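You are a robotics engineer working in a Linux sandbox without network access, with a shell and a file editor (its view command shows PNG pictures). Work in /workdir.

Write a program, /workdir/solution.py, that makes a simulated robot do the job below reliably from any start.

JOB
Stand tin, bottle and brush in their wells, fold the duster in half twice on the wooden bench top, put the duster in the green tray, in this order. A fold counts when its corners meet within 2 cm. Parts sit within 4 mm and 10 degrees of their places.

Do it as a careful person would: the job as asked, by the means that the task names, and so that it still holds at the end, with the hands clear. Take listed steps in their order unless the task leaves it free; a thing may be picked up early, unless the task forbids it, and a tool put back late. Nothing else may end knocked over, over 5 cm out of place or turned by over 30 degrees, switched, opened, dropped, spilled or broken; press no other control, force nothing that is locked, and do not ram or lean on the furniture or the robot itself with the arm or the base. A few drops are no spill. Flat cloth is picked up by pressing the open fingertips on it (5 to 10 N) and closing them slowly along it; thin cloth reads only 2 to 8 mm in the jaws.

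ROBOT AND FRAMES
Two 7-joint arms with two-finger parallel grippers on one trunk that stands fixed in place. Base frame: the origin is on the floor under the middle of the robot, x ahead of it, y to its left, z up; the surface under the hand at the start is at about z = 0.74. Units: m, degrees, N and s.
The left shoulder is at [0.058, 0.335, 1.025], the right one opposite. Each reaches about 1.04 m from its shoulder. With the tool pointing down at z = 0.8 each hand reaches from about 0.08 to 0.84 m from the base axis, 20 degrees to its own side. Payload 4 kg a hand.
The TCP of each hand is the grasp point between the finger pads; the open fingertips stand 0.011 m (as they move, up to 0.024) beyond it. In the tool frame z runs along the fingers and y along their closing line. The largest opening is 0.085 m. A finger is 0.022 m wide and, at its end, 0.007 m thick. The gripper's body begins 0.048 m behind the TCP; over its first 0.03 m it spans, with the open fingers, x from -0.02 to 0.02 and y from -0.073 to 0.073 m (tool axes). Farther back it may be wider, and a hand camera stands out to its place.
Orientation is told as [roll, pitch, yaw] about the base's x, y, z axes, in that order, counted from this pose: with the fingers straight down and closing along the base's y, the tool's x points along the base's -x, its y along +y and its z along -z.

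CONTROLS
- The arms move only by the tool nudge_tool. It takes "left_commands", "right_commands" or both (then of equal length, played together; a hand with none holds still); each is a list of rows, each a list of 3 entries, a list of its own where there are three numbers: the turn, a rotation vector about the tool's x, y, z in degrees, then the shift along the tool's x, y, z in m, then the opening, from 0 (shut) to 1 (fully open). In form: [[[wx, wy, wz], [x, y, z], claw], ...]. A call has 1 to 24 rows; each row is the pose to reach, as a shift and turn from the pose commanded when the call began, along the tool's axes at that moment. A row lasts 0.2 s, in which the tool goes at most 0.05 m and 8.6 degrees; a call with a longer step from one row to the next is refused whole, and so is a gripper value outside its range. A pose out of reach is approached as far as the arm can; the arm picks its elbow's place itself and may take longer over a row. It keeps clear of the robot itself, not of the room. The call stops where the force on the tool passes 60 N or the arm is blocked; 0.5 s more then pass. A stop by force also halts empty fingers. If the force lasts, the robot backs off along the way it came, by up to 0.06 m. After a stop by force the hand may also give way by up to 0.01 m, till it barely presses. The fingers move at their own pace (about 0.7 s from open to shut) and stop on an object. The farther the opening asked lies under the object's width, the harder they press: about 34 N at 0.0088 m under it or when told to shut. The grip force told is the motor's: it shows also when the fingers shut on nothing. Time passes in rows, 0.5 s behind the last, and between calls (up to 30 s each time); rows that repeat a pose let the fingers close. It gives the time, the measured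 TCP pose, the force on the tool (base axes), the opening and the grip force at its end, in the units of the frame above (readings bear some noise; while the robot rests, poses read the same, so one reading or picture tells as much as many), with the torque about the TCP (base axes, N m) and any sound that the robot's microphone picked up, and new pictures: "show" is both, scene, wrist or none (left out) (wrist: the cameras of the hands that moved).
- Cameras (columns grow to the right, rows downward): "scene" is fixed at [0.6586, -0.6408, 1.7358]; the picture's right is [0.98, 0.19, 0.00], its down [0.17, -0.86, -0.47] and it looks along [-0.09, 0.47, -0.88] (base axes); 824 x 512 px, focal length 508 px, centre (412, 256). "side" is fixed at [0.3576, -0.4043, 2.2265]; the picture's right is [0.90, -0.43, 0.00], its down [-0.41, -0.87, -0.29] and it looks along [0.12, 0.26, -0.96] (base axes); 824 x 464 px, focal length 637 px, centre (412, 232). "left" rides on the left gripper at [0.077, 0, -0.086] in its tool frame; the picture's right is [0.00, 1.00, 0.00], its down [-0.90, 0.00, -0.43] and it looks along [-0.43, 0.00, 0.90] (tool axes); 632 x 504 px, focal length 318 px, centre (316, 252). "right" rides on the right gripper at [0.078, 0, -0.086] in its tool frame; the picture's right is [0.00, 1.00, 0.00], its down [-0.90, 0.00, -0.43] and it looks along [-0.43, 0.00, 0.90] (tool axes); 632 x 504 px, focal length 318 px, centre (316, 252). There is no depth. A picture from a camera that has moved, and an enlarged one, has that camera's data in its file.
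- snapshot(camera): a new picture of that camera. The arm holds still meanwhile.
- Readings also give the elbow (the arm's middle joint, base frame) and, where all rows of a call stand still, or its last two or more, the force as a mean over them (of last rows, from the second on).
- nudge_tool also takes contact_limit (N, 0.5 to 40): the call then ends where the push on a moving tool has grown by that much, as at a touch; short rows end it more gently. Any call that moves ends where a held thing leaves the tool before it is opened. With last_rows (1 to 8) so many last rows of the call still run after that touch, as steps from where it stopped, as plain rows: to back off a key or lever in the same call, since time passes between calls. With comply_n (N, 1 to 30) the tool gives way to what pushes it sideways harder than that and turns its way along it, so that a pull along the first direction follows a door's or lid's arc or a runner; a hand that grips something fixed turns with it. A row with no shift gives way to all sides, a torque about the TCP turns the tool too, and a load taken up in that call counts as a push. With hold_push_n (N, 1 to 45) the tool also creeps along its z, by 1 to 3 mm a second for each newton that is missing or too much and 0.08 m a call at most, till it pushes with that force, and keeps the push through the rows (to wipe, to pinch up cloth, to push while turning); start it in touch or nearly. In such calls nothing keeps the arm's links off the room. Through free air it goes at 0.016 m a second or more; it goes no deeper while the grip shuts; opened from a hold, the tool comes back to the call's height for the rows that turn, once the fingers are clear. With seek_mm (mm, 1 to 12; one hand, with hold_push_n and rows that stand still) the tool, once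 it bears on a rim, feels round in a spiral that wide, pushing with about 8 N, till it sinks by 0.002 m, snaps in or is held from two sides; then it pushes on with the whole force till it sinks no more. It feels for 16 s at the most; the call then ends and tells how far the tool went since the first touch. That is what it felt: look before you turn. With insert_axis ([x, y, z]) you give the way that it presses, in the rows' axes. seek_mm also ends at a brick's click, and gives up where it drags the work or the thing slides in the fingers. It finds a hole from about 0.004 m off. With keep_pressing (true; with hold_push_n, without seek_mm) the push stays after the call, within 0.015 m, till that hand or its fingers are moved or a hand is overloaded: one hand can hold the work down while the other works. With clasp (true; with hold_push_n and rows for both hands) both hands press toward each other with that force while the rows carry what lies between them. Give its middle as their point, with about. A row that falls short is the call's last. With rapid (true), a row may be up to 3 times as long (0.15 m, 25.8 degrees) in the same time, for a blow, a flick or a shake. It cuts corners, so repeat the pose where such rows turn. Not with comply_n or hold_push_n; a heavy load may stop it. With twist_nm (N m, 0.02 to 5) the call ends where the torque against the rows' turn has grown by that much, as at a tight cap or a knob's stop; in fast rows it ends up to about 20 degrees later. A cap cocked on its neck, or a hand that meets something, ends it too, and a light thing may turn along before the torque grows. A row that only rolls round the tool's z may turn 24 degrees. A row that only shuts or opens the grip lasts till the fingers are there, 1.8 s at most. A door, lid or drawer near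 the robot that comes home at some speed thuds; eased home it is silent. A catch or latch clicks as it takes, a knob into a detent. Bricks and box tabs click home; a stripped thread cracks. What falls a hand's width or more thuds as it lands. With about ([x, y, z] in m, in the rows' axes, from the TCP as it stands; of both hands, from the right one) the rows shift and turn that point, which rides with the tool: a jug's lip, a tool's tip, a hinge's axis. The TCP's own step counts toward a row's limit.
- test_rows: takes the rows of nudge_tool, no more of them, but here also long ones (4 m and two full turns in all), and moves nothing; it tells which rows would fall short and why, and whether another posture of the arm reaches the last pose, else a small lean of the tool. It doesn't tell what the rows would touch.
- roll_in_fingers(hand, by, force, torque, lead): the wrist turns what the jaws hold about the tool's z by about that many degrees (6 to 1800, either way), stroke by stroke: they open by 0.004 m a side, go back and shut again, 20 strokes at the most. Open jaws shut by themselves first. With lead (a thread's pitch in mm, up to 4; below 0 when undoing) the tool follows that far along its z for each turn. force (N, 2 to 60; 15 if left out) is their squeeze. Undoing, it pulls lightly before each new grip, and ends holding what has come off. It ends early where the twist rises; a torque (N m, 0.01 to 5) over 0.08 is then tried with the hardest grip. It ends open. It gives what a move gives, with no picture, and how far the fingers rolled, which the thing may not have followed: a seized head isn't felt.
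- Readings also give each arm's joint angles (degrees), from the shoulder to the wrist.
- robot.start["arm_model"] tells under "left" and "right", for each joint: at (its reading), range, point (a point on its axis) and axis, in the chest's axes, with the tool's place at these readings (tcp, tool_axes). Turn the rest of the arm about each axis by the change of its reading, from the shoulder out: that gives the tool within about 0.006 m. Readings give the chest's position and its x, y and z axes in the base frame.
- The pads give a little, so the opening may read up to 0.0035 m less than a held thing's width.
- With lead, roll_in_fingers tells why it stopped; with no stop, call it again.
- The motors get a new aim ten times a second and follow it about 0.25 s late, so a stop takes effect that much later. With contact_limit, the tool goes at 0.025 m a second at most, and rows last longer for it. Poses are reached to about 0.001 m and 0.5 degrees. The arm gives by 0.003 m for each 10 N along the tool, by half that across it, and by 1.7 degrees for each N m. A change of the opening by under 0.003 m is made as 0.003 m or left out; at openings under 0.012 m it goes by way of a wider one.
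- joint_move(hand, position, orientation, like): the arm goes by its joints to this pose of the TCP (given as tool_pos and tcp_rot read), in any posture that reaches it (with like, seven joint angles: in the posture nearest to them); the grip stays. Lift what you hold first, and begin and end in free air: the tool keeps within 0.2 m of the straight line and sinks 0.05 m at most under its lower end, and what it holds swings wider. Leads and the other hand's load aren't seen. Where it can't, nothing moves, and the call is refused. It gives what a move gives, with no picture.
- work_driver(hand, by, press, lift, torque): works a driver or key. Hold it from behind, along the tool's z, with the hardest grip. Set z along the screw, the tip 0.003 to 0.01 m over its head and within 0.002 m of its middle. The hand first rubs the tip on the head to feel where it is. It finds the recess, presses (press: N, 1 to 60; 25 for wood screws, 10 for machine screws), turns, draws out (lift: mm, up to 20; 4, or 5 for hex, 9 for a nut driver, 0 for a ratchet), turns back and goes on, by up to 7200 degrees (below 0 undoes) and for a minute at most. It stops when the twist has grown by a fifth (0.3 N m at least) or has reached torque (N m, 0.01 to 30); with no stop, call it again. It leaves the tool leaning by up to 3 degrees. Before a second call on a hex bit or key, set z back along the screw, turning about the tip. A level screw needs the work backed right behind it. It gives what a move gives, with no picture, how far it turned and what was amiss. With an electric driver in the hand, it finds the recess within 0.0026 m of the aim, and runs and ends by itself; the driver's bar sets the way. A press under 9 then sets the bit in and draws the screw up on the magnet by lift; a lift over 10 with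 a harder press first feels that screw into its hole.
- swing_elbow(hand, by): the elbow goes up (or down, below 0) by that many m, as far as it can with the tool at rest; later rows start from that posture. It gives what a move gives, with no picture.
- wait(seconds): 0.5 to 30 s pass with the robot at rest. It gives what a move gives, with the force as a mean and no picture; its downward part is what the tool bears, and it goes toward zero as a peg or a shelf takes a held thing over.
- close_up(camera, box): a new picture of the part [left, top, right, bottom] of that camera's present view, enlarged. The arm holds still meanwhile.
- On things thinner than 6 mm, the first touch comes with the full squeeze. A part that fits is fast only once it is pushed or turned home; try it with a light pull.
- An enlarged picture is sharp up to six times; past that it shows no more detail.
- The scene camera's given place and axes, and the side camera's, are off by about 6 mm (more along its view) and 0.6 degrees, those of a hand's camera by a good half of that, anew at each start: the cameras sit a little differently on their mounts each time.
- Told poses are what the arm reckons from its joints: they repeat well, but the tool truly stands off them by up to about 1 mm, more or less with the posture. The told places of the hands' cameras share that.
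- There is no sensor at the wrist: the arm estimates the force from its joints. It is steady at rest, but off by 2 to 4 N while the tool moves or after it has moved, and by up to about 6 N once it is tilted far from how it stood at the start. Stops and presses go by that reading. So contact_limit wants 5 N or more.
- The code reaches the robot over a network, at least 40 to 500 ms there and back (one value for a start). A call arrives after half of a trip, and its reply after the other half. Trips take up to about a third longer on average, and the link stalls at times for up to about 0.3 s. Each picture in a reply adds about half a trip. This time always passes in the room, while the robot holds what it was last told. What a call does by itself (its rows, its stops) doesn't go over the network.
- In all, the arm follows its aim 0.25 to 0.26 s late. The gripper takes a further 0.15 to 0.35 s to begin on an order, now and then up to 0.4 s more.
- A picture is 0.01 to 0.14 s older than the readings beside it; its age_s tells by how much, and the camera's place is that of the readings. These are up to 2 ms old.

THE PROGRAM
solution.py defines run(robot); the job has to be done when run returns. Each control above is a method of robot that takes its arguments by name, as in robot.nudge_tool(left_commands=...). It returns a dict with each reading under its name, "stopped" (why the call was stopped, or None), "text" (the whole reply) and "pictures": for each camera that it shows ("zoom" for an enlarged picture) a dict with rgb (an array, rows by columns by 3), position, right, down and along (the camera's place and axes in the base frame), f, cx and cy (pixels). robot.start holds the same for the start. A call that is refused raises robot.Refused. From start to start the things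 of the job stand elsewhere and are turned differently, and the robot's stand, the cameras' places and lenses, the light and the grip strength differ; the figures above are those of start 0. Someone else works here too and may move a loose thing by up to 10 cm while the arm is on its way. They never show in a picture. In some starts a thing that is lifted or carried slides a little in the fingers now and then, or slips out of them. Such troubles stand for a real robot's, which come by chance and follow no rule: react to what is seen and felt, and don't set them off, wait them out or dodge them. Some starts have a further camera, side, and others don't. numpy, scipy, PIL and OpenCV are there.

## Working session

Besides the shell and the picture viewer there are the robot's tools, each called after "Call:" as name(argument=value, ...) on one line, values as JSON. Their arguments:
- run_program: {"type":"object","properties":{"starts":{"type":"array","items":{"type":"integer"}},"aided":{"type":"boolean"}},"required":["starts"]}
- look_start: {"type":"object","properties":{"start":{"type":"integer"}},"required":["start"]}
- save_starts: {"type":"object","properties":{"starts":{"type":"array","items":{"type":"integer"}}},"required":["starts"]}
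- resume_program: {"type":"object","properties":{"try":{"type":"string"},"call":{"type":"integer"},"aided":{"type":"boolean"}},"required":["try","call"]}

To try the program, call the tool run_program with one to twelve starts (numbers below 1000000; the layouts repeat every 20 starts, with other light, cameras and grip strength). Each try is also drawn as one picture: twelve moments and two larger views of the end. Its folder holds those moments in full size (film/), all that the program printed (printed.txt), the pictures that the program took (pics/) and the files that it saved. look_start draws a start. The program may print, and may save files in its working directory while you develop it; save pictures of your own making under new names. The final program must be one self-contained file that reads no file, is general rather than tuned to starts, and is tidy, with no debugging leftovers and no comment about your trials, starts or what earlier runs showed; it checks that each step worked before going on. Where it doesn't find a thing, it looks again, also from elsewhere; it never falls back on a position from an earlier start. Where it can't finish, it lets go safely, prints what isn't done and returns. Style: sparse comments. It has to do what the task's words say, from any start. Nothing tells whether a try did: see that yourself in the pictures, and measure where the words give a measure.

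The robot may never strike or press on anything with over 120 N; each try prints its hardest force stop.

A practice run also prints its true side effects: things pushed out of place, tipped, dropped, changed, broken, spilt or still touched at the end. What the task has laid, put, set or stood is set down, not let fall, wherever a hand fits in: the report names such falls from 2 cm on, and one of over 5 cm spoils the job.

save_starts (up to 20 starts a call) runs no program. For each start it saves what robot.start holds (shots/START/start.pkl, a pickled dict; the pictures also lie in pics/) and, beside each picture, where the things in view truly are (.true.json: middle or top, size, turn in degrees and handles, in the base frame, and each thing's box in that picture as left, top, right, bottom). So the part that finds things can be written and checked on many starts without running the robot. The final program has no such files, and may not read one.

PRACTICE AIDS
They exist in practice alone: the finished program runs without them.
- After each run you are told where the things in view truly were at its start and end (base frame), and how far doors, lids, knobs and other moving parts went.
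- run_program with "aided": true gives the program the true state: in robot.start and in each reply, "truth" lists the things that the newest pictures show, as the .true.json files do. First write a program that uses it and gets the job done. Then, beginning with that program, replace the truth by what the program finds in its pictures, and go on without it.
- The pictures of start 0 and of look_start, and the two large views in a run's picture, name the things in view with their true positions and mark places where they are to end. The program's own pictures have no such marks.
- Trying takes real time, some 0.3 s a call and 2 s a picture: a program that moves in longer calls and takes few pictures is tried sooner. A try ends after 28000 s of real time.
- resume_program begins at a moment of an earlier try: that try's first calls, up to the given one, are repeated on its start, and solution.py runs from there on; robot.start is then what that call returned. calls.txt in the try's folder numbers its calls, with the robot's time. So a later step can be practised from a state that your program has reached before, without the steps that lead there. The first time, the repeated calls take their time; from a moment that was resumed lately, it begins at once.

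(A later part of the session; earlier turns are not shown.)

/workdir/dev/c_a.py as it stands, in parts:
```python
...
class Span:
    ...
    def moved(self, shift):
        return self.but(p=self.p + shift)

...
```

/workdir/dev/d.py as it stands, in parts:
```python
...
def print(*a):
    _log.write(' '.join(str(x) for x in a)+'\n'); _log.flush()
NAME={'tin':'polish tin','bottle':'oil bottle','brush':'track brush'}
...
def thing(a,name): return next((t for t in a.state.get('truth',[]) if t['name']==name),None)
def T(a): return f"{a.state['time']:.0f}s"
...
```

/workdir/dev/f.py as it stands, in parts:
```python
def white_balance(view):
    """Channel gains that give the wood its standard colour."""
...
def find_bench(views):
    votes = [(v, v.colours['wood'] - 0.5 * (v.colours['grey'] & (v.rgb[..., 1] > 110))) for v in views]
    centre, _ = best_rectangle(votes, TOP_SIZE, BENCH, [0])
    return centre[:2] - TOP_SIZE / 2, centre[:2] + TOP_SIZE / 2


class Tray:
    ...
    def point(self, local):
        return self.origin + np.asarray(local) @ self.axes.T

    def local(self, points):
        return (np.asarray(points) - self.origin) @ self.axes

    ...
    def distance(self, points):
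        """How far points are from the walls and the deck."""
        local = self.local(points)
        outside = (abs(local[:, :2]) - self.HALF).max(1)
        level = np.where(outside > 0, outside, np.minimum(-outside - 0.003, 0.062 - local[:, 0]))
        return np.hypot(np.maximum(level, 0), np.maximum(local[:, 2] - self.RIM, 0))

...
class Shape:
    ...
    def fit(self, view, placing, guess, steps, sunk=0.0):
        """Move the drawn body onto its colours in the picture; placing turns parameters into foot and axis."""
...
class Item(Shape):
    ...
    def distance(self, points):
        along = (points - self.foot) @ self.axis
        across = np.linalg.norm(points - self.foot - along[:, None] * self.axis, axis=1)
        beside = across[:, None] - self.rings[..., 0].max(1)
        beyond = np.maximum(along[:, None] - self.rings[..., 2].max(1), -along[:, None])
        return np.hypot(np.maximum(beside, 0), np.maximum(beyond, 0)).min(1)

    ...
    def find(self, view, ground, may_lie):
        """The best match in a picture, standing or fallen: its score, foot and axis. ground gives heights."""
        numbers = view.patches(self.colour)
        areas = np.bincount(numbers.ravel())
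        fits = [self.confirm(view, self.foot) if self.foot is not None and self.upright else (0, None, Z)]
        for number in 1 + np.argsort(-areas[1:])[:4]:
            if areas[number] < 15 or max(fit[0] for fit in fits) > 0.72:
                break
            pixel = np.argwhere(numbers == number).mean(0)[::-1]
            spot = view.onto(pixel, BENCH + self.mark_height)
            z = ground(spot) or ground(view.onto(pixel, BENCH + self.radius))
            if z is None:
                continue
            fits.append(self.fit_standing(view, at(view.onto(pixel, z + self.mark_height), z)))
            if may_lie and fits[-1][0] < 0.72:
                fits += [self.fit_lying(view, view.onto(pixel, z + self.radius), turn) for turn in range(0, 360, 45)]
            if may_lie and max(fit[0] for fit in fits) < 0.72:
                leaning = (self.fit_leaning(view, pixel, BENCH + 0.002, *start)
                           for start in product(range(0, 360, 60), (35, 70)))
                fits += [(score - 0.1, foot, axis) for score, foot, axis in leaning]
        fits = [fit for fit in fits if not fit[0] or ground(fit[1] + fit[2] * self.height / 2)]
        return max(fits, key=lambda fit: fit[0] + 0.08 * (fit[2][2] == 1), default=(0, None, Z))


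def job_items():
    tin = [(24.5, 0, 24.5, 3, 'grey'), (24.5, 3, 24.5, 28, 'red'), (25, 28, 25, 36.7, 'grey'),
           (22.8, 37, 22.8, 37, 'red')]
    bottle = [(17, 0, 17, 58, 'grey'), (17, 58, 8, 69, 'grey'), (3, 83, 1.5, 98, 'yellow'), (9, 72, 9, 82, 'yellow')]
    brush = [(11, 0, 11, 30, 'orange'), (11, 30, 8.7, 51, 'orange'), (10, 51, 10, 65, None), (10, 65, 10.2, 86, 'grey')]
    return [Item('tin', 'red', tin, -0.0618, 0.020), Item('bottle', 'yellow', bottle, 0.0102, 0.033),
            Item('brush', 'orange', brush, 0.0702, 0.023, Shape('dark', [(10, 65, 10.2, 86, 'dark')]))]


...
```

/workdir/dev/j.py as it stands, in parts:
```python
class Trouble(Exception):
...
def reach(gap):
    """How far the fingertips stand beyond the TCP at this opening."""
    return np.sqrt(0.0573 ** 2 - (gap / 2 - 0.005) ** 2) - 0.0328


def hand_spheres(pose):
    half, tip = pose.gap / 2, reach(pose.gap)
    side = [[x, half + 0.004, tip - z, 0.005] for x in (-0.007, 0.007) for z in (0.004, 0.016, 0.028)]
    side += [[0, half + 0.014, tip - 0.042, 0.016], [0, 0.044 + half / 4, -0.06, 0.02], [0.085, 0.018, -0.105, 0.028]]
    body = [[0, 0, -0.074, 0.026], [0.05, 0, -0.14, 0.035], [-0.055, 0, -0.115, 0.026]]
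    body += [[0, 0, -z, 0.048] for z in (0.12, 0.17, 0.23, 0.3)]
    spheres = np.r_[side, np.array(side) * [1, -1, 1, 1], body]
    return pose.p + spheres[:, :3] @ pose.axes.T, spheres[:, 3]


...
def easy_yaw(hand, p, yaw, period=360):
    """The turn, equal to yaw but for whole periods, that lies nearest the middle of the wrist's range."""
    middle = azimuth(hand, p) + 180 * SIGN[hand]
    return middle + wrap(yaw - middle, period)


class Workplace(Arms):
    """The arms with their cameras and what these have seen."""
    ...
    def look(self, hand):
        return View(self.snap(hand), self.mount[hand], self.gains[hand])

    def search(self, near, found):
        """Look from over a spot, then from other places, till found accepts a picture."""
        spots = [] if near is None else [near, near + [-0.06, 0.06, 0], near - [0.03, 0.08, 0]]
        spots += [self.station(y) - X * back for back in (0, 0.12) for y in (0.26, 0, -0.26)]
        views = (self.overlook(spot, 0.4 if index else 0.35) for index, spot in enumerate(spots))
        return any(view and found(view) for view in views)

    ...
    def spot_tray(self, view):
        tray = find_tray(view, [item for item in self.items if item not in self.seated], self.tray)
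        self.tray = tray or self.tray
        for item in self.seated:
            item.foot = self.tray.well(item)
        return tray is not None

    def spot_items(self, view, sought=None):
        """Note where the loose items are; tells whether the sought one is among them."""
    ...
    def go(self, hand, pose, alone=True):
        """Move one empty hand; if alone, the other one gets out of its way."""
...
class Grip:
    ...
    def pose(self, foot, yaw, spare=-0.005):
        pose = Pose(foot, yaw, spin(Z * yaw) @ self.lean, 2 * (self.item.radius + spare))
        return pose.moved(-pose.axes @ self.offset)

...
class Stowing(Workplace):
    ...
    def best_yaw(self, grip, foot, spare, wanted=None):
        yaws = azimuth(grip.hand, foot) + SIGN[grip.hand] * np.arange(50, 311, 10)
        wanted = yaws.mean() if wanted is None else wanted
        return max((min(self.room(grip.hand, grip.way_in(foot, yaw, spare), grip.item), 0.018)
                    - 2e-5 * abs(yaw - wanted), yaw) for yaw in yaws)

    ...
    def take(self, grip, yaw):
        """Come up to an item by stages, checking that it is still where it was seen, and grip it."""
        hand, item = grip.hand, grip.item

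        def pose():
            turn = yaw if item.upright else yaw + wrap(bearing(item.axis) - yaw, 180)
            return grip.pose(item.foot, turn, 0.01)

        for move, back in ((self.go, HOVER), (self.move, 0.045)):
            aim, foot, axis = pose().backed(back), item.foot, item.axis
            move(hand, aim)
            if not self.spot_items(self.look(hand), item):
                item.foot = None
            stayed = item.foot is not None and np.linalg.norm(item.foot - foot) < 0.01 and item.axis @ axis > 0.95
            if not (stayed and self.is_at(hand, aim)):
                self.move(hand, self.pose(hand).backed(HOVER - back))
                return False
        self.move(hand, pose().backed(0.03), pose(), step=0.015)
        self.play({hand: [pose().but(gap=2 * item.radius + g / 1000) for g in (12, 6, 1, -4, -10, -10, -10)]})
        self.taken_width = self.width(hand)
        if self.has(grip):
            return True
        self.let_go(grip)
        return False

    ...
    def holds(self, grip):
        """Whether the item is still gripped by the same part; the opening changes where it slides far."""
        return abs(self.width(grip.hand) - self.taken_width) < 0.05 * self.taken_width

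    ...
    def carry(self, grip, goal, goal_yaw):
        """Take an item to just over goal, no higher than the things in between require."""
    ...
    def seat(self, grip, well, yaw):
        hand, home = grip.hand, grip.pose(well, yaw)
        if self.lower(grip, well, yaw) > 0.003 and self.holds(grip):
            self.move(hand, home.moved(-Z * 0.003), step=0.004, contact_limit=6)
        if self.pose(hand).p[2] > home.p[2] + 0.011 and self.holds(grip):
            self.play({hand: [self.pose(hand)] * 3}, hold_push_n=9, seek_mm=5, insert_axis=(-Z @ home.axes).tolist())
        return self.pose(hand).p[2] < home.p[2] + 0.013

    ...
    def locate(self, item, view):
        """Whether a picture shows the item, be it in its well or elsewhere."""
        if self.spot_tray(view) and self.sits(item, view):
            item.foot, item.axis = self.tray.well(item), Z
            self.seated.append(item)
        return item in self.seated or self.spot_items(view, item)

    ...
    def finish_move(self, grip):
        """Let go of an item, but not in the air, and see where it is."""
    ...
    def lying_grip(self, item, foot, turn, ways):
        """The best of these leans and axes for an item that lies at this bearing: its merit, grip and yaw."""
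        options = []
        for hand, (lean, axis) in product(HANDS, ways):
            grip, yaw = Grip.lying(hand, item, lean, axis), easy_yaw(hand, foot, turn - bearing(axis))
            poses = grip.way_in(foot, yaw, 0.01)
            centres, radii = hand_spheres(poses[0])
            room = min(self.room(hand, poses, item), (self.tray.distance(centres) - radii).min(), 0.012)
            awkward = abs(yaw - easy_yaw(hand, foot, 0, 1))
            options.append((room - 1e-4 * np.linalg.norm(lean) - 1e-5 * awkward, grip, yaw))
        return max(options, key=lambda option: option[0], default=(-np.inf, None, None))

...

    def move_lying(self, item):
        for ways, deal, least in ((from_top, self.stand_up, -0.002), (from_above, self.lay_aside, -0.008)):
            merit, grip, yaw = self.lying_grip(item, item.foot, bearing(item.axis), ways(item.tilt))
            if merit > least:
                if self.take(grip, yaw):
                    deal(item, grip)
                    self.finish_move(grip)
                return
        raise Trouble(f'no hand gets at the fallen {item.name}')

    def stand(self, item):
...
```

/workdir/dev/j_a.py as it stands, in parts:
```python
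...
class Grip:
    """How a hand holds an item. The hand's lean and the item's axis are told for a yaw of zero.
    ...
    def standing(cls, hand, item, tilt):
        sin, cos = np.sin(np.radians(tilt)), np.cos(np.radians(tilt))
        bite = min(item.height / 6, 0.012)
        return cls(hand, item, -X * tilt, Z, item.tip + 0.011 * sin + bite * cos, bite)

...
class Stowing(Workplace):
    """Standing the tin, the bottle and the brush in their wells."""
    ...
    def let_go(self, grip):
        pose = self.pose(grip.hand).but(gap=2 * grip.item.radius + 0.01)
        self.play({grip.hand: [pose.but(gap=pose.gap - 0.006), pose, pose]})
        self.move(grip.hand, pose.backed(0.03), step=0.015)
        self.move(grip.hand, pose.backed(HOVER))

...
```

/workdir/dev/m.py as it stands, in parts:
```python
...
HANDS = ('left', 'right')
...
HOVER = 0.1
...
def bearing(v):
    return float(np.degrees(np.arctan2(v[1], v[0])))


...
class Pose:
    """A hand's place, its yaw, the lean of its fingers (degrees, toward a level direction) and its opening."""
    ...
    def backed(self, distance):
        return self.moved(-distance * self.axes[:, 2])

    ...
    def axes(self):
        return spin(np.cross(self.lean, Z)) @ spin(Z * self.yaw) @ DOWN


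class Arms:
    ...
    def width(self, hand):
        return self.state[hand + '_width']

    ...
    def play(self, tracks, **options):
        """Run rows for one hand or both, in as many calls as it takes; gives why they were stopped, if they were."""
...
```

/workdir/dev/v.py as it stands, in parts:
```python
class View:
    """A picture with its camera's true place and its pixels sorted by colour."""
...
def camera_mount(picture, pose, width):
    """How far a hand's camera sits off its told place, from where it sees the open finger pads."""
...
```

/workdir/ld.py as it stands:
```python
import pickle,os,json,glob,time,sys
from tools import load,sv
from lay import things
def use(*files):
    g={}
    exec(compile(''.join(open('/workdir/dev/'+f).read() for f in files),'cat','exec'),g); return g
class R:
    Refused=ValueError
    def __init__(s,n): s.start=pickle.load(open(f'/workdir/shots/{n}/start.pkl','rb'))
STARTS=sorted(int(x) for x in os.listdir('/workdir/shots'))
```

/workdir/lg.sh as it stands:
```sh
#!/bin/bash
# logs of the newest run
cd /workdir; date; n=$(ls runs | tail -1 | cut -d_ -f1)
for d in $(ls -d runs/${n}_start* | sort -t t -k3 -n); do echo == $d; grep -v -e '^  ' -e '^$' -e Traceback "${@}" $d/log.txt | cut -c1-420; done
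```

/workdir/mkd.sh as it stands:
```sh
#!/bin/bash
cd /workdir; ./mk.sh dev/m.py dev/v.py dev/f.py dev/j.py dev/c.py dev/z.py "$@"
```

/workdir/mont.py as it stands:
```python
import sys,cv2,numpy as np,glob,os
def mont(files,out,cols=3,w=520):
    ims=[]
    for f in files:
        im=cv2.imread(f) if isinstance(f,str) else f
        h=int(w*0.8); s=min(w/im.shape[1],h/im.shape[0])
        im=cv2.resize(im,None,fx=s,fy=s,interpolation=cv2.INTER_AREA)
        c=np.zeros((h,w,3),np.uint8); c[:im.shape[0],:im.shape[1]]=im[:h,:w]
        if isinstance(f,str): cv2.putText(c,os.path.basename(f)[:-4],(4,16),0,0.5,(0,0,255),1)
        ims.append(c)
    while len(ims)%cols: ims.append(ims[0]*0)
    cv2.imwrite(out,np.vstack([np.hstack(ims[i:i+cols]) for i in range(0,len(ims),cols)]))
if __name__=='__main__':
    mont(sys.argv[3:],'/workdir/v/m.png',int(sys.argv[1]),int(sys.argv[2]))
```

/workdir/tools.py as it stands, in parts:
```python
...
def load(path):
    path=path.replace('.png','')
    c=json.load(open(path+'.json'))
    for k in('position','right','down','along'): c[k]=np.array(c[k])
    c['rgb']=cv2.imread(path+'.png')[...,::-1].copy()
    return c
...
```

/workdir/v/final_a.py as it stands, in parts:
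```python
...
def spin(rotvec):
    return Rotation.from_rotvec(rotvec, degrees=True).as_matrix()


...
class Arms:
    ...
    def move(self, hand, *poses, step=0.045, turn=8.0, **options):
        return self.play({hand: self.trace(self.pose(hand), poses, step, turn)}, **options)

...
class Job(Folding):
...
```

```bash
cd /workdir; python3 - <<'E'
def rep(p,a,b):
    s=open(p).read(); assert s.count(a)==1,(p,a); open(p,'w').write(s.replace(a,b))
p='dev/f.py'
rep(p,"""    tin = [(24.5, 0, 24.5, 3, 'grey'), (24.5, 3, 24.5, 28, 'red'), (25, 28, 25, 36.7, 'grey'),
           (22.8, 37, 22.8, 37, 'red')]
""","""    tin = [(24.5, 0, 24.5, 3, None), (24.5, 3, 24.5, 28, 'red'), (25, 28, 25, 36, None), (25, 36, 24.5, 36.7, 'grey'),
           (22.8, 37, 22.8, 37, 'red')]
""")
rep(p,"""        return max(fits, key=lambda fit: fit[0] + 0.08 * (fit[2][2] == 1), default=(0, None, Z))""",
"""        return max(fits, key=lambda fit: fit[0] + 0.05 * (fit[2][2] == 1) + 0.04 * (fit[2] @ self.axis > 0.9),
                   default=(0, None, Z))""")
p='dev/j.py'
rep(p,"""        hand, item = grip.hand, grip.item
        for _ in range(3):
            well = self.tray.well(item)
            merit, yaw = self.best_yaw(grip, well, 0.005, self.pose(hand).yaw)
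            if merit < -0.003 or not self.carry(grip, well, yaw):
                return False
            if not self.spot_tray(self.look(hand)):
                self.move(hand, self.pose(hand).moved(Z * 0.1))
                if not self.spot_tray(self.look(hand)):
                    return False
            elif np.linalg.norm(self.tray.well(item) - well) < 0.008:
                return self.seat(grip, self.tray.well(item), yaw)
        return False
""","""        hand, item, sure = grip.hand, grip.item, False
        for _ in range(3):
            well = self.tray.well(item)
            merit, yaw = self.best_yaw(grip, well, 0.005, self.pose(hand).yaw)
            if merit < -0.003 or not self.carry(grip, well, yaw):
                return False
            if not (self.spot_tray(self.look(hand)) or sure):
                # The item itself may hide the tray.
                self.move(hand, self.pose(hand).moved(Z * 0.06), grip.pose(self.tray.middle + Z * 0.12, yaw))
                sure = self.holds(grip) and self.spot_tray(self.look(hand))
                if not sure:
                    return False
            elif np.linalg.norm(self.tray.well(item) - well) < 0.008:
                return self.seat(grip, self.tray.well(item), yaw)
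        return False
""")
E
python3 t30.py 1 | head -14;  python3 t31.py 'runs/04[456]_start2[46][16]' 1; for n in 503 505 509 510 511; do echo $n; ls runs/056_start$n/pics | grep png | sed 's/_//;s/\.png//;s/ight//;s/eft//' | tr '\n' ' '; echo; done
```

```text
[ 0.60250922 -0.26779266  0.74      ] 80.61169196120713
25 False
27 False
37 0.24 [ 0.555  -0.2365  0.769 ] [-0.83  0.56  0.  ] 146
40 0.82 [ 0.5351 -0.2339  0.769 ] [-0.28 -0.96  0.  ] -106
43 0.84 [ 0.537  -0.2334  0.769 ] [-0.35 -0.94  0.  ] -110
47 0.79 [ 0.5354 -0.2346  0.769 ] [-0.28 -0.96  0.  ] -106
50 0.76 [ 0.5375 -0.2345  0.769 ] [-0.28 -0.96  0.  ] -106
52 0.7 [ 0.5374 -0.2343  0.769 ] [-0.29 -0.96  0.  ] -107
56 0.83 [ 0.5348 -0.2344  0.769 ] [-0.3  -0.95  0.  ] -108
59 0.79 [ 0.5374 -0.2343  0.769 ] [-0.28 -0.96  0.  ] -106
61 0.7 [ 0.5373 -0.2344  0.769 ] [-0.28 -0.96  0.  ] -107
94 0.77 [ 0.5374 -0.2346  0.769 ] [-0.28 -0.96  0.  ] -106
98 0.84 [ 0.5368 -0.2333  0.769 ] [-0.33 -0.95  0.  ] -109
46 -0.00012916312058555338 -0.06779283599324859 0.03391009431972547 [0.         0.00078782 0.01168226]
246 010_right 2 0.66 0.69 2.3 [ 0.8 -0.6  0. ] [ 0.8 -0.6  0. ]
246 036_right 2 0.63 0.56 19.2 [-0.1  1.   0. ] [-0.1  1.  -0.2]
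261 044_right 1 0.86 0.86 2.5 [ 0.4 -0.9  0. ] [ 0.4 -0.9  0. ]
503
000l 000r 000scene 000side 004l 005r 008r 010r 014r 019l 021l 044l 046l 061l 065r 067r 077r 084r 087r 089r 104r 112r 114r 116r 144r 153r 155r 158r 163l 164r 178l 188l 189r 203l 205r 207l 220r 
505
000l 000r 000scene 000side 004l 005r 008r 010r 030r 037r 040l 042l 065l 073l 077r 079r 102r 110r 112r 131r 138r 141r 143l 148l 149r 163l 170l 171r 186l 188r 190l 203r 
509
000l 000r 000scene 000side 004l 005r 008r 010r 032r 039r 042r 044r 053r 055r 057r 073r 080r 083r 085r 110r 120r 122r 125r 130l 131r 145l 153l 154r 168l 171r 182r 
510
000l 000r 000scene 000side 004l 005r 008r 010r 029r 036r 039r 046r 049r 067r 076r 079r 081r 105r 107r 109r 119r 126r 128r 133l 134r 148r 155l 156r 171l 173r 176r 188r 
511
000l 000r 000scene 000side 004l 005r 008r 010r 030r 037r 040r 042r 061r 069r 072r 074r 104r 112r 115r 117r 122l 123r 137l 145l 146r 160l 164r 166l 179r 
```

View /workdir/runs/056_start503/film.png

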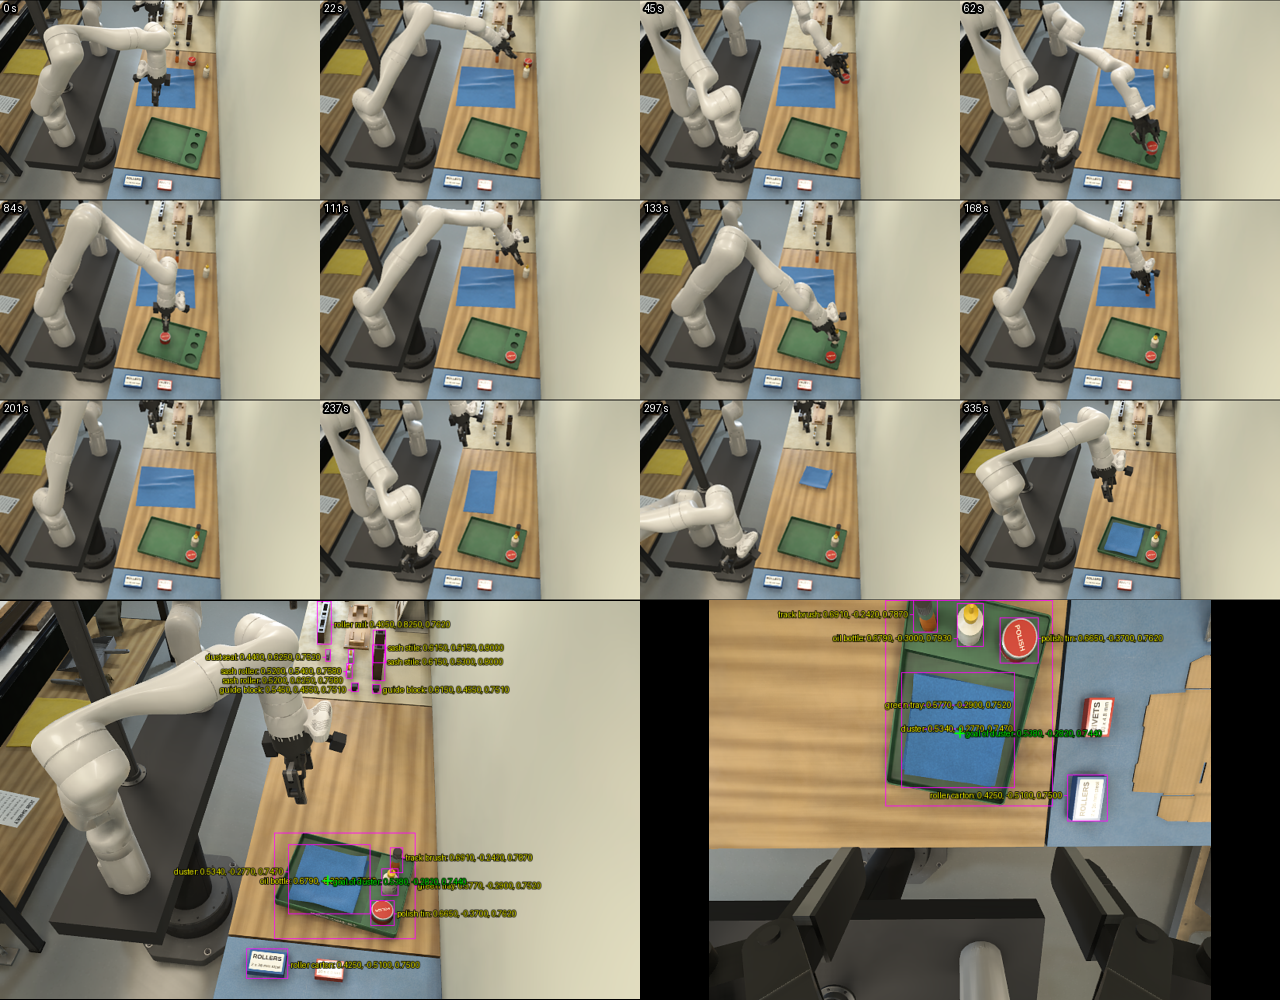

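```bash
cd /workdir; cat dev/res.py mkres.py rr.sh
```

```text
def resumed(robot, calibrate=False):
    a=Folding(robot); a.low,a.high=np.array([0.562,-0.025])-TOP_SIZE/2,np.array([0.562,-0.025])+TOP_SIZE/2
    n=int(re.search(r'start(\d+)', os.getcwd()).group(1))
    a.tray=Tray(0.517,-0.289,8) if n%20==19 else Tray(0.578,-0.259,-11)
    for it in a.items: it.foot=a.tray.well(it); a.seated.append(it)
    for h in HANDS:
        a.mount[h]=np.zeros(6); a.gains[h]=1.0
        if calibrate:
            pic=a.snap(h); a.mount[h]=camera_mount(pic,a.pose(h),a.width(h)); a.gains[h]=white_balance(View(pic,a.mount[h]))
    return a
def runno(): return int(re.search(r'(\d+)_start', os.getcwd()).group(1))
def held_span(a):
    L,R=(a.pose(h).backed(-reach(0)).p for h in HANDS)
    return Span((L+R)/2,bearing(L-R),np.linalg.norm(L-R)/2,(180,-180),(0,25))
import pickle,glob,sys,numpy as np
out={}
for run in sys.argv[1:]:
    L=[pickle.load(open(f,'rb')) for f in sorted(glob.glob(f'runs/{run}/look*.pkl'))]
    c=lambda x: np.round(x,5).tolist()
    out[int(run.split('start')[1])]=dict(mount={l['hand']:c(l['mount']) for l in L},gains={l['hand']:c(l['gains']) for l in L},low=c(L[-1]['low']),high=c(L[-1]['high']),tray=c(L[-1]['tray']))
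open('dev/res.py','w').write(f'''
RES={out!r}
def resumed(robot):
    a=Folding(robot); r=RES[int(re.search(r'start(\\d+)', os.getcwd()).group(1))]
    a.mount={{h:np.array(v) for h,v in r['mount'].items()}}; a.gains={{h:np.array(v) for h,v in r['gains'].items()}}
    a.low,a.high,a.tray=np.array(r['low']),np.array(r['high']),Tray(*r['tray'])
    for it in a.items: it.foot=a.tray.well(it); a.seated.append(it)
    return a
def runno(): return int(re.search(r'(\\d+)_start', os.getcwd()).group(1))
''')
#!/bin/bash
# rr.sh FIRST LAST npics width : logs and zoom pictures of resumed runs
cd /workdir; date; F=""
for n in $(seq -f %03g $1 $2); do for d in runs/${n}_start*; do echo == $d; grep -v -e '^  ' -e '^$' -e Traceback $d/log.txt | cut -c1-260; F="$F $(ls $d/pics/*.png | grep -e zoom -e mark | tail -${3:-4})"; done; done
python3 mont.py ${5:-${3:-4}} ${4:-380} $F
```

```bash
cd /workdir; cat > t32.py <<'E'
from ld import *
import numpy as np
g=use('m.py','v.py','f.py','j.py'); globals().update(g)
run=sys.argv[1]; n=int(run.split('start')[1]); P=f'runs/{run}/pics/'
a=Workplace(R(n))
for hand in HANDS:
    pic=a.state['pictures'][hand]; a.mount[hand]=camera_mount(pic,a.pose(hand),a.width(hand)); a.gains[hand]=white_balance(View(pic,a.mount[hand]))
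fs=sorted(f for f in glob.glob(P+'*.png') if '/000_' not in f)[:2]
vs=[View(load(f),a.mount[h],a.gains[h]) for f,h in zip(fs,HANDS)]
a.low,a.high=find_bench(vs); [a.spot_tray(v) for v in vs]; [a.spot_items(v) for v in vs]
c=lambda x: np.round(x,5).tolist()
r=dict(mount={h:c(a.mount[h]) for h in HANDS},gains={h:c(a.gains[h]) for h in HANDS},low=c(a.low),high=c(a.high),tray=c([*a.tray.origin[:2],a.tray.yaw]),feet=[None if i.foot is None else c(i.foot) for i in a.items])
open('dev/res.py','w').write(f'''
RES={r!r}
def resumed(robot,done):
    a=Job(robot); r=RES
    a.mount={{h:np.array(v) for h,v in r['mount'].items()}}; a.gains={{h:np.array(v) for h,v in r['gains'].items()}}
    a.low,a.high,a.tray=np.array(r['low']),np.array(r['high']),Tray(*r['tray'])
    for it,f in zip(a.items,r['feet']): it.foot=f and np.array(f)
    for it in a.items[:done]: it.foot=a.tray.well(it); a.seated.append(it)
    return a
''')
E
python3 t32.py 056_start506; cat > dev/e21.py <<'E'

def run(robot):
  try:
    a=resumed(robot,0); a.items[0].foot=None; a.search(a.tray.middle,lambda v:a.locate(a.items[0],v))
    a.stand(a.items[0]); print('end')
  except Exception: print(traceback.format_exc())
E
./mkd.sh dev/d.py dev/res.py dev/e21.py
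```

```text
(no output)
```

Call:
resume_program(try="056_start506", call=30, aided=true)

```text
start 506: the program ran to its end; ended at 246 s after 108 calls; force stops 0; side effects: none; picture: runs/059_start506/film.png
truly, at the start (base frame, m): green tray middle [0.604, -0.267, 0.752], turned 81.0 degrees; polish tin middle [0.722, 0.235, 0.758], turned 105.0 degrees; oil bottle middle [0.44, 0.272, 0.789], turned -83.0 degrees; track brush middle [0.608, 0.289, 0.783], turned 14.0 degrees; duster middle [0.54, 0.06, 0.742], its own corners [[0.365, 0.199, 0.741], [0.398, -0.111, 0.741], [0.715, -0.076, 0.742], [0.68, 0.219, 0.741]], 98% lying open; wooden bench top top [0.561, -0.025, 0.74], turned 90.0 degrees; green tray top [0.598, -0.306, 0.744], turned 81.0 degrees; guide block middle [0.545, 0.455, 0.751], turned -90.0 degrees; guide block middle [0.615, 0.455, 0.751], turned -90.0 degrees; sash stile middle [0.615, 0.53, 0.8], turned -180.0 degrees; sash roller middle [0.52, 0.54, 0.758], turned -90.0 degrees; rivet carton middle [0.56, -0.51, 0.748], turned 0.0 degrees; roller carton middle [0.425, -0.51, 0.75], turned 0.0 degrees
truly, at the end (base frame, m): green tray middle [0.643, -0.368, 0.762], turned 115.0 degrees; polish tin middle [0.597, -0.305, 0.783], turned 61.0 degrees; oil bottle middle [0.44, 0.272, 0.789], turned -83.0 degrees; track brush middle [0.608, 0.289, 0.783], turned 14.0 degrees; duster middle [0.54, 0.06, 0.742], its own corners [[0.365, 0.199, 0.741], [0.398, -0.111, 0.741], [0.715, -0.076, 0.742], [0.68, 0.219, 0.741]], 98% lying open; wooden bench top top [0.561, -0.025, 0.74], turned 90.0 degrees; green tray top [0.66, -0.405, 0.757], turned 115.0 degrees; rivet carton middle [0.56, -0.512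, 0.748], turned 0.0 degrees; roller carton middle [0.425, -0.51, 0.75], turned 0.0 degrees; sash roller middle [0.52, 0.54, 0.758], turned -90.0 degrees; sash roller middle [0.52, 0.625, 0.758], turned -90.0 degrees; guide block middle [0.545, 0.455, 0.751], turned -90.0 degrees; sash stile middle [0.615, 0.53, 0.8], turned -180.0 degrees; sash stile middle [0.615, 0.615, 0.8], turned -180.0 degrees; brown card box inner wall middle [0.515, -0.621, 0.741], turned to -0.0 degrees (shut 90.0, open 0.0); roller rail middle [0.405, 0.825, 0.762], turned -90.0 degrees
truly, parts that move: brown card box inner wall turns from 90 (shut) to 0 (open) degrees: -0 at the start, -0 to -0 on the way, -0 at the end; brown card box wall top turns from 90 (shut) to 0 (open) degrees: -0 at the start, -0 to -0 on the way, -0 at the end
```

```bash
cd /workdir; ./lg.sh -e zzz | cut -c1-220
```

```text
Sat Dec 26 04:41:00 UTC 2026
== runs/059_start506
72s tin take True right [-50.  -0.] -109 LYING
OFF 78s right 14 2 [ 533. -246.  855.] -60 [ 20. -35.] [ 14  44 -32 104  68  71  36] None 
OFF 80s right 13 1 [ 514. -248.  830.] -58 [ 21. -34.] [ 14  47 -32 109  73  67  29] None 
84s tin CARRY True 51.2->49.6
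87s tin touch 12 w49.6 inhand[ 6.5 -0.1 14.2] tilt28 z-5 well[-236.9  -10.5]
92s tin let go NOT SEATED w60.5 inhand[  4.7  -0.6 127.3] tilt0 z0 well[-230.9  -17.5]
105s tin take True right [-0. -0.] -171 
113s tin CARRY True 49.9->49.3
123s tin CARRY True 49.9->49.3
126s tin touch 28 w49.3 inhand[ 1.2  0.4 29.1] tilt0 z26 well[-58.9 -56.5]
132s tin let go NOT SEATED w60.5 inhand[  0.8  -0.  130.7] tilt4 z22 well[-58.9 -55.5]
143s tin take False right [-0. -0.] -178 
156s tin take False right [-0. -0.] -177 
168s tin take False right [-0. -0.] -177 
176s tin take False right [0. 0.] -208 
186s tin take False right [-0. -0.] -177 
198s tin take False right [-0. -0.] -177 
208s tin take False right [-0. -0.] -177 
220s tin take False right [0. 0.] -207 
231s tin take False right [-0. -0.] -177 
246s tin take False right [-0. -0.] -177 
<run_path>.Trouble: the tin does not stand in its well
```

View /workdir/runs/059_start506/film.png

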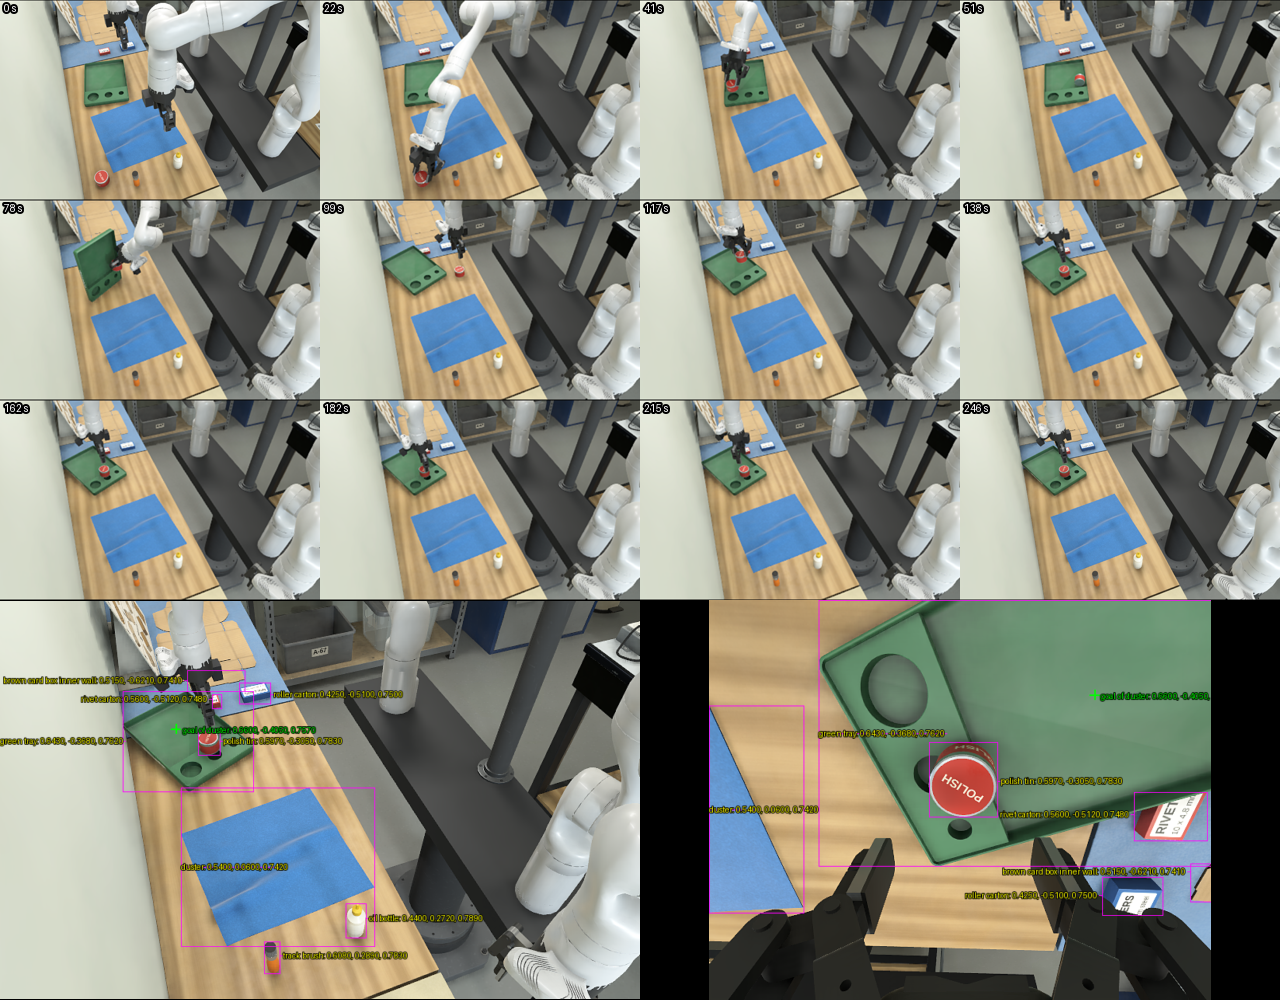

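```bash
cd /workdir; P=runs/059_start506/pics; ls $P | grep png | tr '\n' ' '; python3 mont.py 4 400 $(ls $P/*.png | grep -v '/000_' | head -16); sed -n 31,80p runs/059_start506/calls.txt | awk '{printf "%s:%s:%s ", $1,$2,substr($4,1,4)}'
```

```text
038_right.png 041_right.png 044_right.png 046_right.png 064_right.png 068_right.png 070_right.png 082_right.png 085_right.png 098_right.png 100_right.png 103_right.png 107_right.png 109_right.png 112_right.png 115_right.png 118_right.png 120_right.png 123_right.png 126_right.png 129_right.png 132_right.png 135_right.png 137_right.png 140_right.png 143_right.png 146_right.png 148_right.png 151_right.png 154_right.png 157_right.png 160_right.png 163_right.png 165_right.png 168_right.png 31:51.2:nudg 32:51.5:snap 33:56.2:nudg 34:56.5:snap 35:58.1:nudg 36:58.3:snap 37:60.4:nudg 38:72.4:nudg 39:77.3:nudg 40:78.5:nudg 41:80.3:nudg 42:81.5:nudg 43:82.7:nudg 44:83.8:nudg 45:84.7:nudg 46:87.4:nudg 47:89.5:nudg 48:90.7:nudg 49:91.8:nudg 50:92.0:snap 51:98.5:nudg 52:99.5:nudg 53:99.7:snap 54:101.0:nudg 55:101.2:snap 56:103.0:nudg 57:105.4:nudg 58:106.5:nudg 59:107.6:nudg 60:108.8:nudg 61:109.9:nudg 62:111.0:nudg 63:112.3:nudg 64:113.2:nudg 65:113.5:snap 66:117.0:nudg 67:117.2:snap 68:120.0:nudg 69:121.1:nudg 70:122.2:nudg 71:123.4:nudg 72:124.3:nudg 73:126.4:nudg 74:127.7:nudg 75:129.6:nudg 76:130.9:nudg 77:132.2:nudg 78:132.4:snap 79:137.6:nudg 80:137.8:snap 
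```

View /workdir/v/m.png

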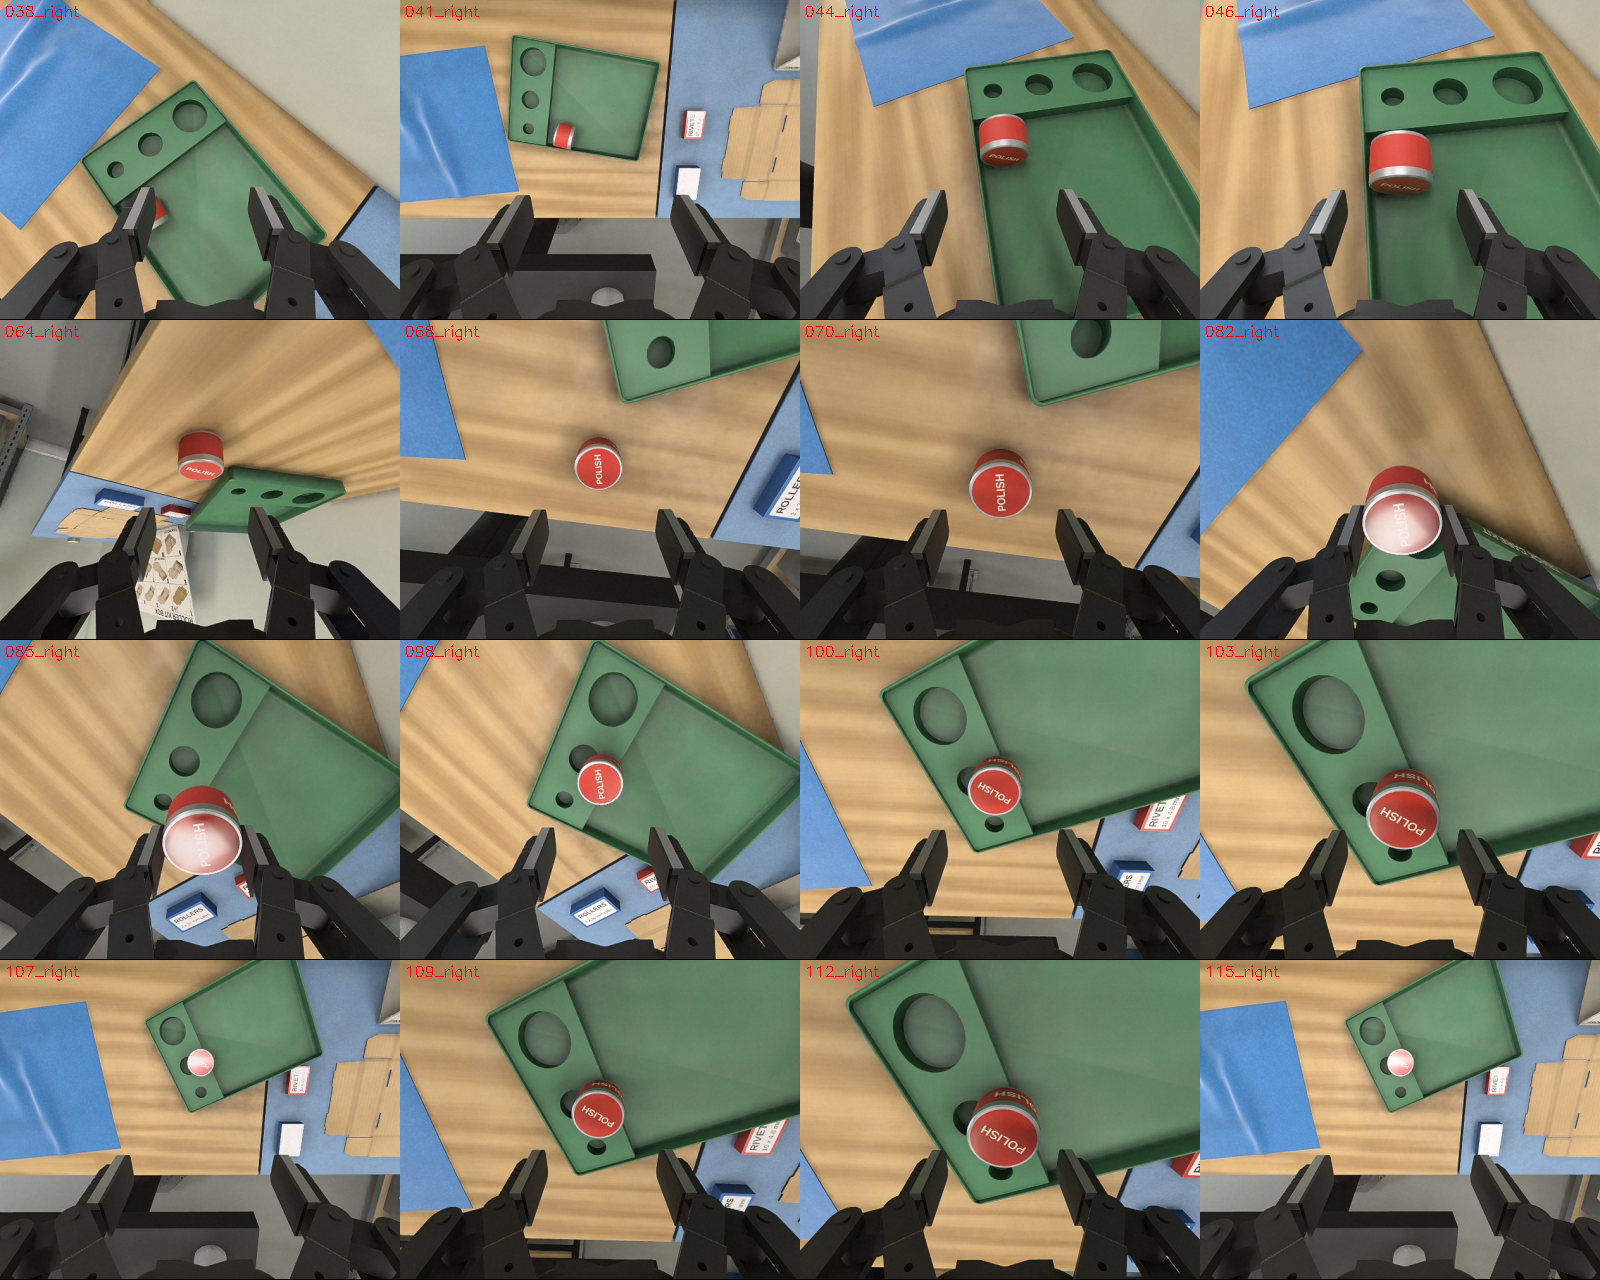

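```bash
cd /workdir; python3 - <<'E'
def rep(p,a,b):
    s=open(p).read(); assert s.count(a)==1,(p,a); open(p,'w').write(s.replace(a,b))
p='dev/j.py'
rep(p,"""            centres, radii = hand_spheres(poses[0])
            room = min(self.room(hand, poses, item), (self.tray.distance(centres) - radii).min(), 0.012)
""","""            centres, radii = hand_spheres(poses[0], grip.pose(foot, yaw, 0.005), grip.pose(foot, yaw, 0))
            room = min(self.room(hand, poses, item), (self.tray.distance(centres) - radii).min(), 0.012)
""")
rep(p,"""def hand_spheres(pose):
    half,""","""def hand_spheres(pose):
    half,""")
rep(p,"""            centres, radii = hand_spheres(poses[0], grip.pose(foot, yaw, 0.005), grip.pose(foot, yaw, 0))
            room = min(self.room(hand, poses, item), (self.tray.distance(centres) - radii).min(), 0.012)
""","""            closing = (hand_spheres(grip.pose(foot, yaw, spare)) for spare in (0.01, 0.005, 0))
            walls = min((self.tray.distance(centres) - radii).min() for centres, radii in closing)
            room = min(self.room(hand, poses, item), walls, 0.012)
""")
rep(p,"""    def move_lying(self, item):
        for ways, deal, least in ((from_top, self.stand_up, -0.002), (from_above, self.lay_aside, -0.008)):
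            merit, grip, yaw = self.lying_grip(item, item.foot, bearing(item.axis), ways(item.tilt))
            if merit > least:
                if self.take(grip, yaw):
                    deal(item, grip)
                    self.finish_move(grip)
                return
        raise Trouble(f'no hand gets at the fallen {item.name}')
""","""    def roll_aside(self, item):
        \"\"\"Roll a lying item under the shut fingertips, a little way off the tray's wall.\"\"\"
        thickest, ways = item.foot + item.axis * 0.018, np.cross(item.axis, [Z, -Z])
        way = ways[self.tray.distance(thickest + ways * (item.radius + 0.02)).argmax()]
        top = thickest + Z * (item.radius + reach(0) + 0.003) - way * 0.004
        poses = {hand: Pose(top, easy_yaw(hand, top, bearing(way), 180), gap=0) for hand in HANDS}
        room, hand = max((self.room(hand, [pose, pose.backed(HOVER)], item), hand) for hand, pose in poses.items())
        if room < 0 or not self.go(hand, poses[hand].backed(HOVER)):
            raise Trouble(f'no hand gets at the fallen {item.name}')
        self.move(hand, poses[hand], step=0.02)
        self.play({hand: [poses[hand].backed(-0.001 * i) for i in (1, 2, 3)]}, hold_push_n=6)
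        self.move(hand, self.pose(hand).moved(way * 0.028), step=0.004, hold_push_n=6)
        self.move(hand, self.pose(hand).backed(HOVER), step=0.02)
        item.foot = None

    def move_lying(self, item):
        flat = item.tilt > 85
        for ways, deal, least in ((from_top, self.stand_up, -0.002), (from_above, self.lay_aside, -0.004 * (2 - flat))):
            merit, grip, yaw = self.lying_grip(item, item.foot, bearing(item.axis), ways(item.tilt))
            if merit > least:
                if self.take(grip, yaw):
                    deal(item, grip)
                    self.finish_move(grip)
                return
        if not flat:
            raise Trouble(f'no hand gets at the fallen {item.name}')
        self.roll_aside(item)
""")
E
cat > t33.py <<'E'
from ld import *
import numpy as np
g=use('m.py','v.py','f.py','j.py','c.py','z.py','res.py'); globals().update(g)
a=resumed(R(506),0)
for it in a.items:
  for d in (0,.005,.01,.014,.02,.028):
    ax=-a.tray.axes[:,0]; foot=a.tray.point([.03,.0975-it.radius-d,.004+it.radius])
    old=it.foot; it.foot,it.axis=foot,ax
    print(it.name,d,[(round(m*1000,1),gr.lean[:2].round()) for m,gr,y in (a.lying_grip(it,foot,bearing(ax),w(90)) for w in (from_top,from_above))])
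    it.foot,it.axis=old,Z
E
python3 t33.py
```

```text
tin 0 [(np.float64(-9.7), array([-50.,  -0.])), (np.float64(-0.5), array([ -0., -12.]))]
tin 0.005 [(np.float64(-9.7), array([-50.,  -0.])), (np.float64(-0.6), array([ -0., -12.]))]
tin 0.01 [(np.float64(-9.7), array([-50.,  -0.])), (np.float64(1.6), array([ -0., -12.]))]
tin 0.014 [(np.float64(-10.7), array([-50.,  -0.])), (np.float64(3.9), array([ -0., -12.]))]
tin 0.02 [(np.float64(-4.7), array([-50.,  -0.])), (np.float64(7.8), array([ -0., -12.]))]
tin 0.028 [(np.float64(1.8), array([-50.,  -0.])), (np.float64(10.1), array([ -0., -12.]))]
bottle 0 [(np.float64(-11.4), array([-50.,  -0.])), (np.float64(-4.7), array([0., 0.]))]
bottle 0.005 [(np.float64(-10.7), array([-50.,  -0.])), (np.float64(-4.7), array([0., 0.]))]
bottle 0.01 [(np.float64(-10.0), array([-50.,  -0.])), (np.float64(-4.7), array([0., 0.]))]
bottle 0.014 [(np.float64(-10.7), array([-50.,  -0.])), (np.float64(-5.1), array([ -0., -12.]))]
bottle 0.02 [(np.float64(-8.6), array([-50.,  -0.])), (np.float64(0.3), array([0., 0.]))]
bottle 0.028 [(np.float64(-7.6), array([-50.,  -0.])), (np.float64(8.3), array([0., 0.]))]
brush 0 [(np.float64(-13.2), array([-50.,  -0.])), (np.float64(-4.7), array([0., 0.]))]
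brush 0.005 [(np.float64(-12.5), array([-50.,  -0.])), (np.float64(-4.7), array([0., 0.]))]
brush 0.01 [(np.float64(-11.8), array([-50.,  -0.])), (np.float64(-4.7), array([0., 0.]))]
brush 0.014 [(np.float64(-11.2), array([-50.,  -0.])), (np.float64(-5.7), array([0., 0.]))]
brush 0.02 [(np.float64(-10.4), array([-50.,  -0.])), (np.float64(0.3), array([0., 0.]))]
brush 0.028 [(np.float64(-9.3), array([-50.,  -0.])), (np.float64(8.3), array([0., 0.]))]
```

```bash
cd /workdir; cat > dev/e21.py <<'E'

def where(a,tag,it):
    t=thing(a,NAME[it.name]); g=thing(a,'green tray')
    if t and g: print(T(a),tag,it.name,Tray(*g['centre'][:2],g['yaw']).local(t['centre'])*1000,'tilt',t['tilt'],'tray',np.array(g['centre'])*1000,g['yaw'])
_roll=Stowing.roll_aside
def roll(a,it):
    where(a,'before roll',it); _roll(a,it); a.look('right'); where(a,'after roll',it)
Stowing.roll_aside=roll
def run(robot):
  try:
    a=resumed(robot,0); a.items[0].foot=None; a.search(a.tray.middle,lambda v:a.locate(a.items[0],v))
    a.stand(a.items[0]); it=a.items[2]
    grip=Grip.standing('right',it,0); _,yaw=a.best_yaw(grip,it.foot,.01); a.take(grip,yaw)
    spot=a.tray.point([.0,.0975-.011-.015,.006]); yaw=easy_yaw('right',spot,a.tray.yaw+180)
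    a.carry(grip,spot,yaw)
    g2=Grip('right',it,-X*50,spin(Y*50)@Z,grip.along,grip.bite)
    a.move('right',g2.pose(spot+Z*.06,yaw),g2.pose(spot+Z*.012,yaw),step=.015); a.let_go(g2); it.foot=None; a.look('right'); where(a,'dropped',it)
    a.search(spot,lambda v:a.locate(it,v)); a.stand(it); print('end')
  except Exception: print(traceback.format_exc())
E
./mkd.sh dev/d.py dev/res.py dev/e21.py
```

```text
(no output)
```

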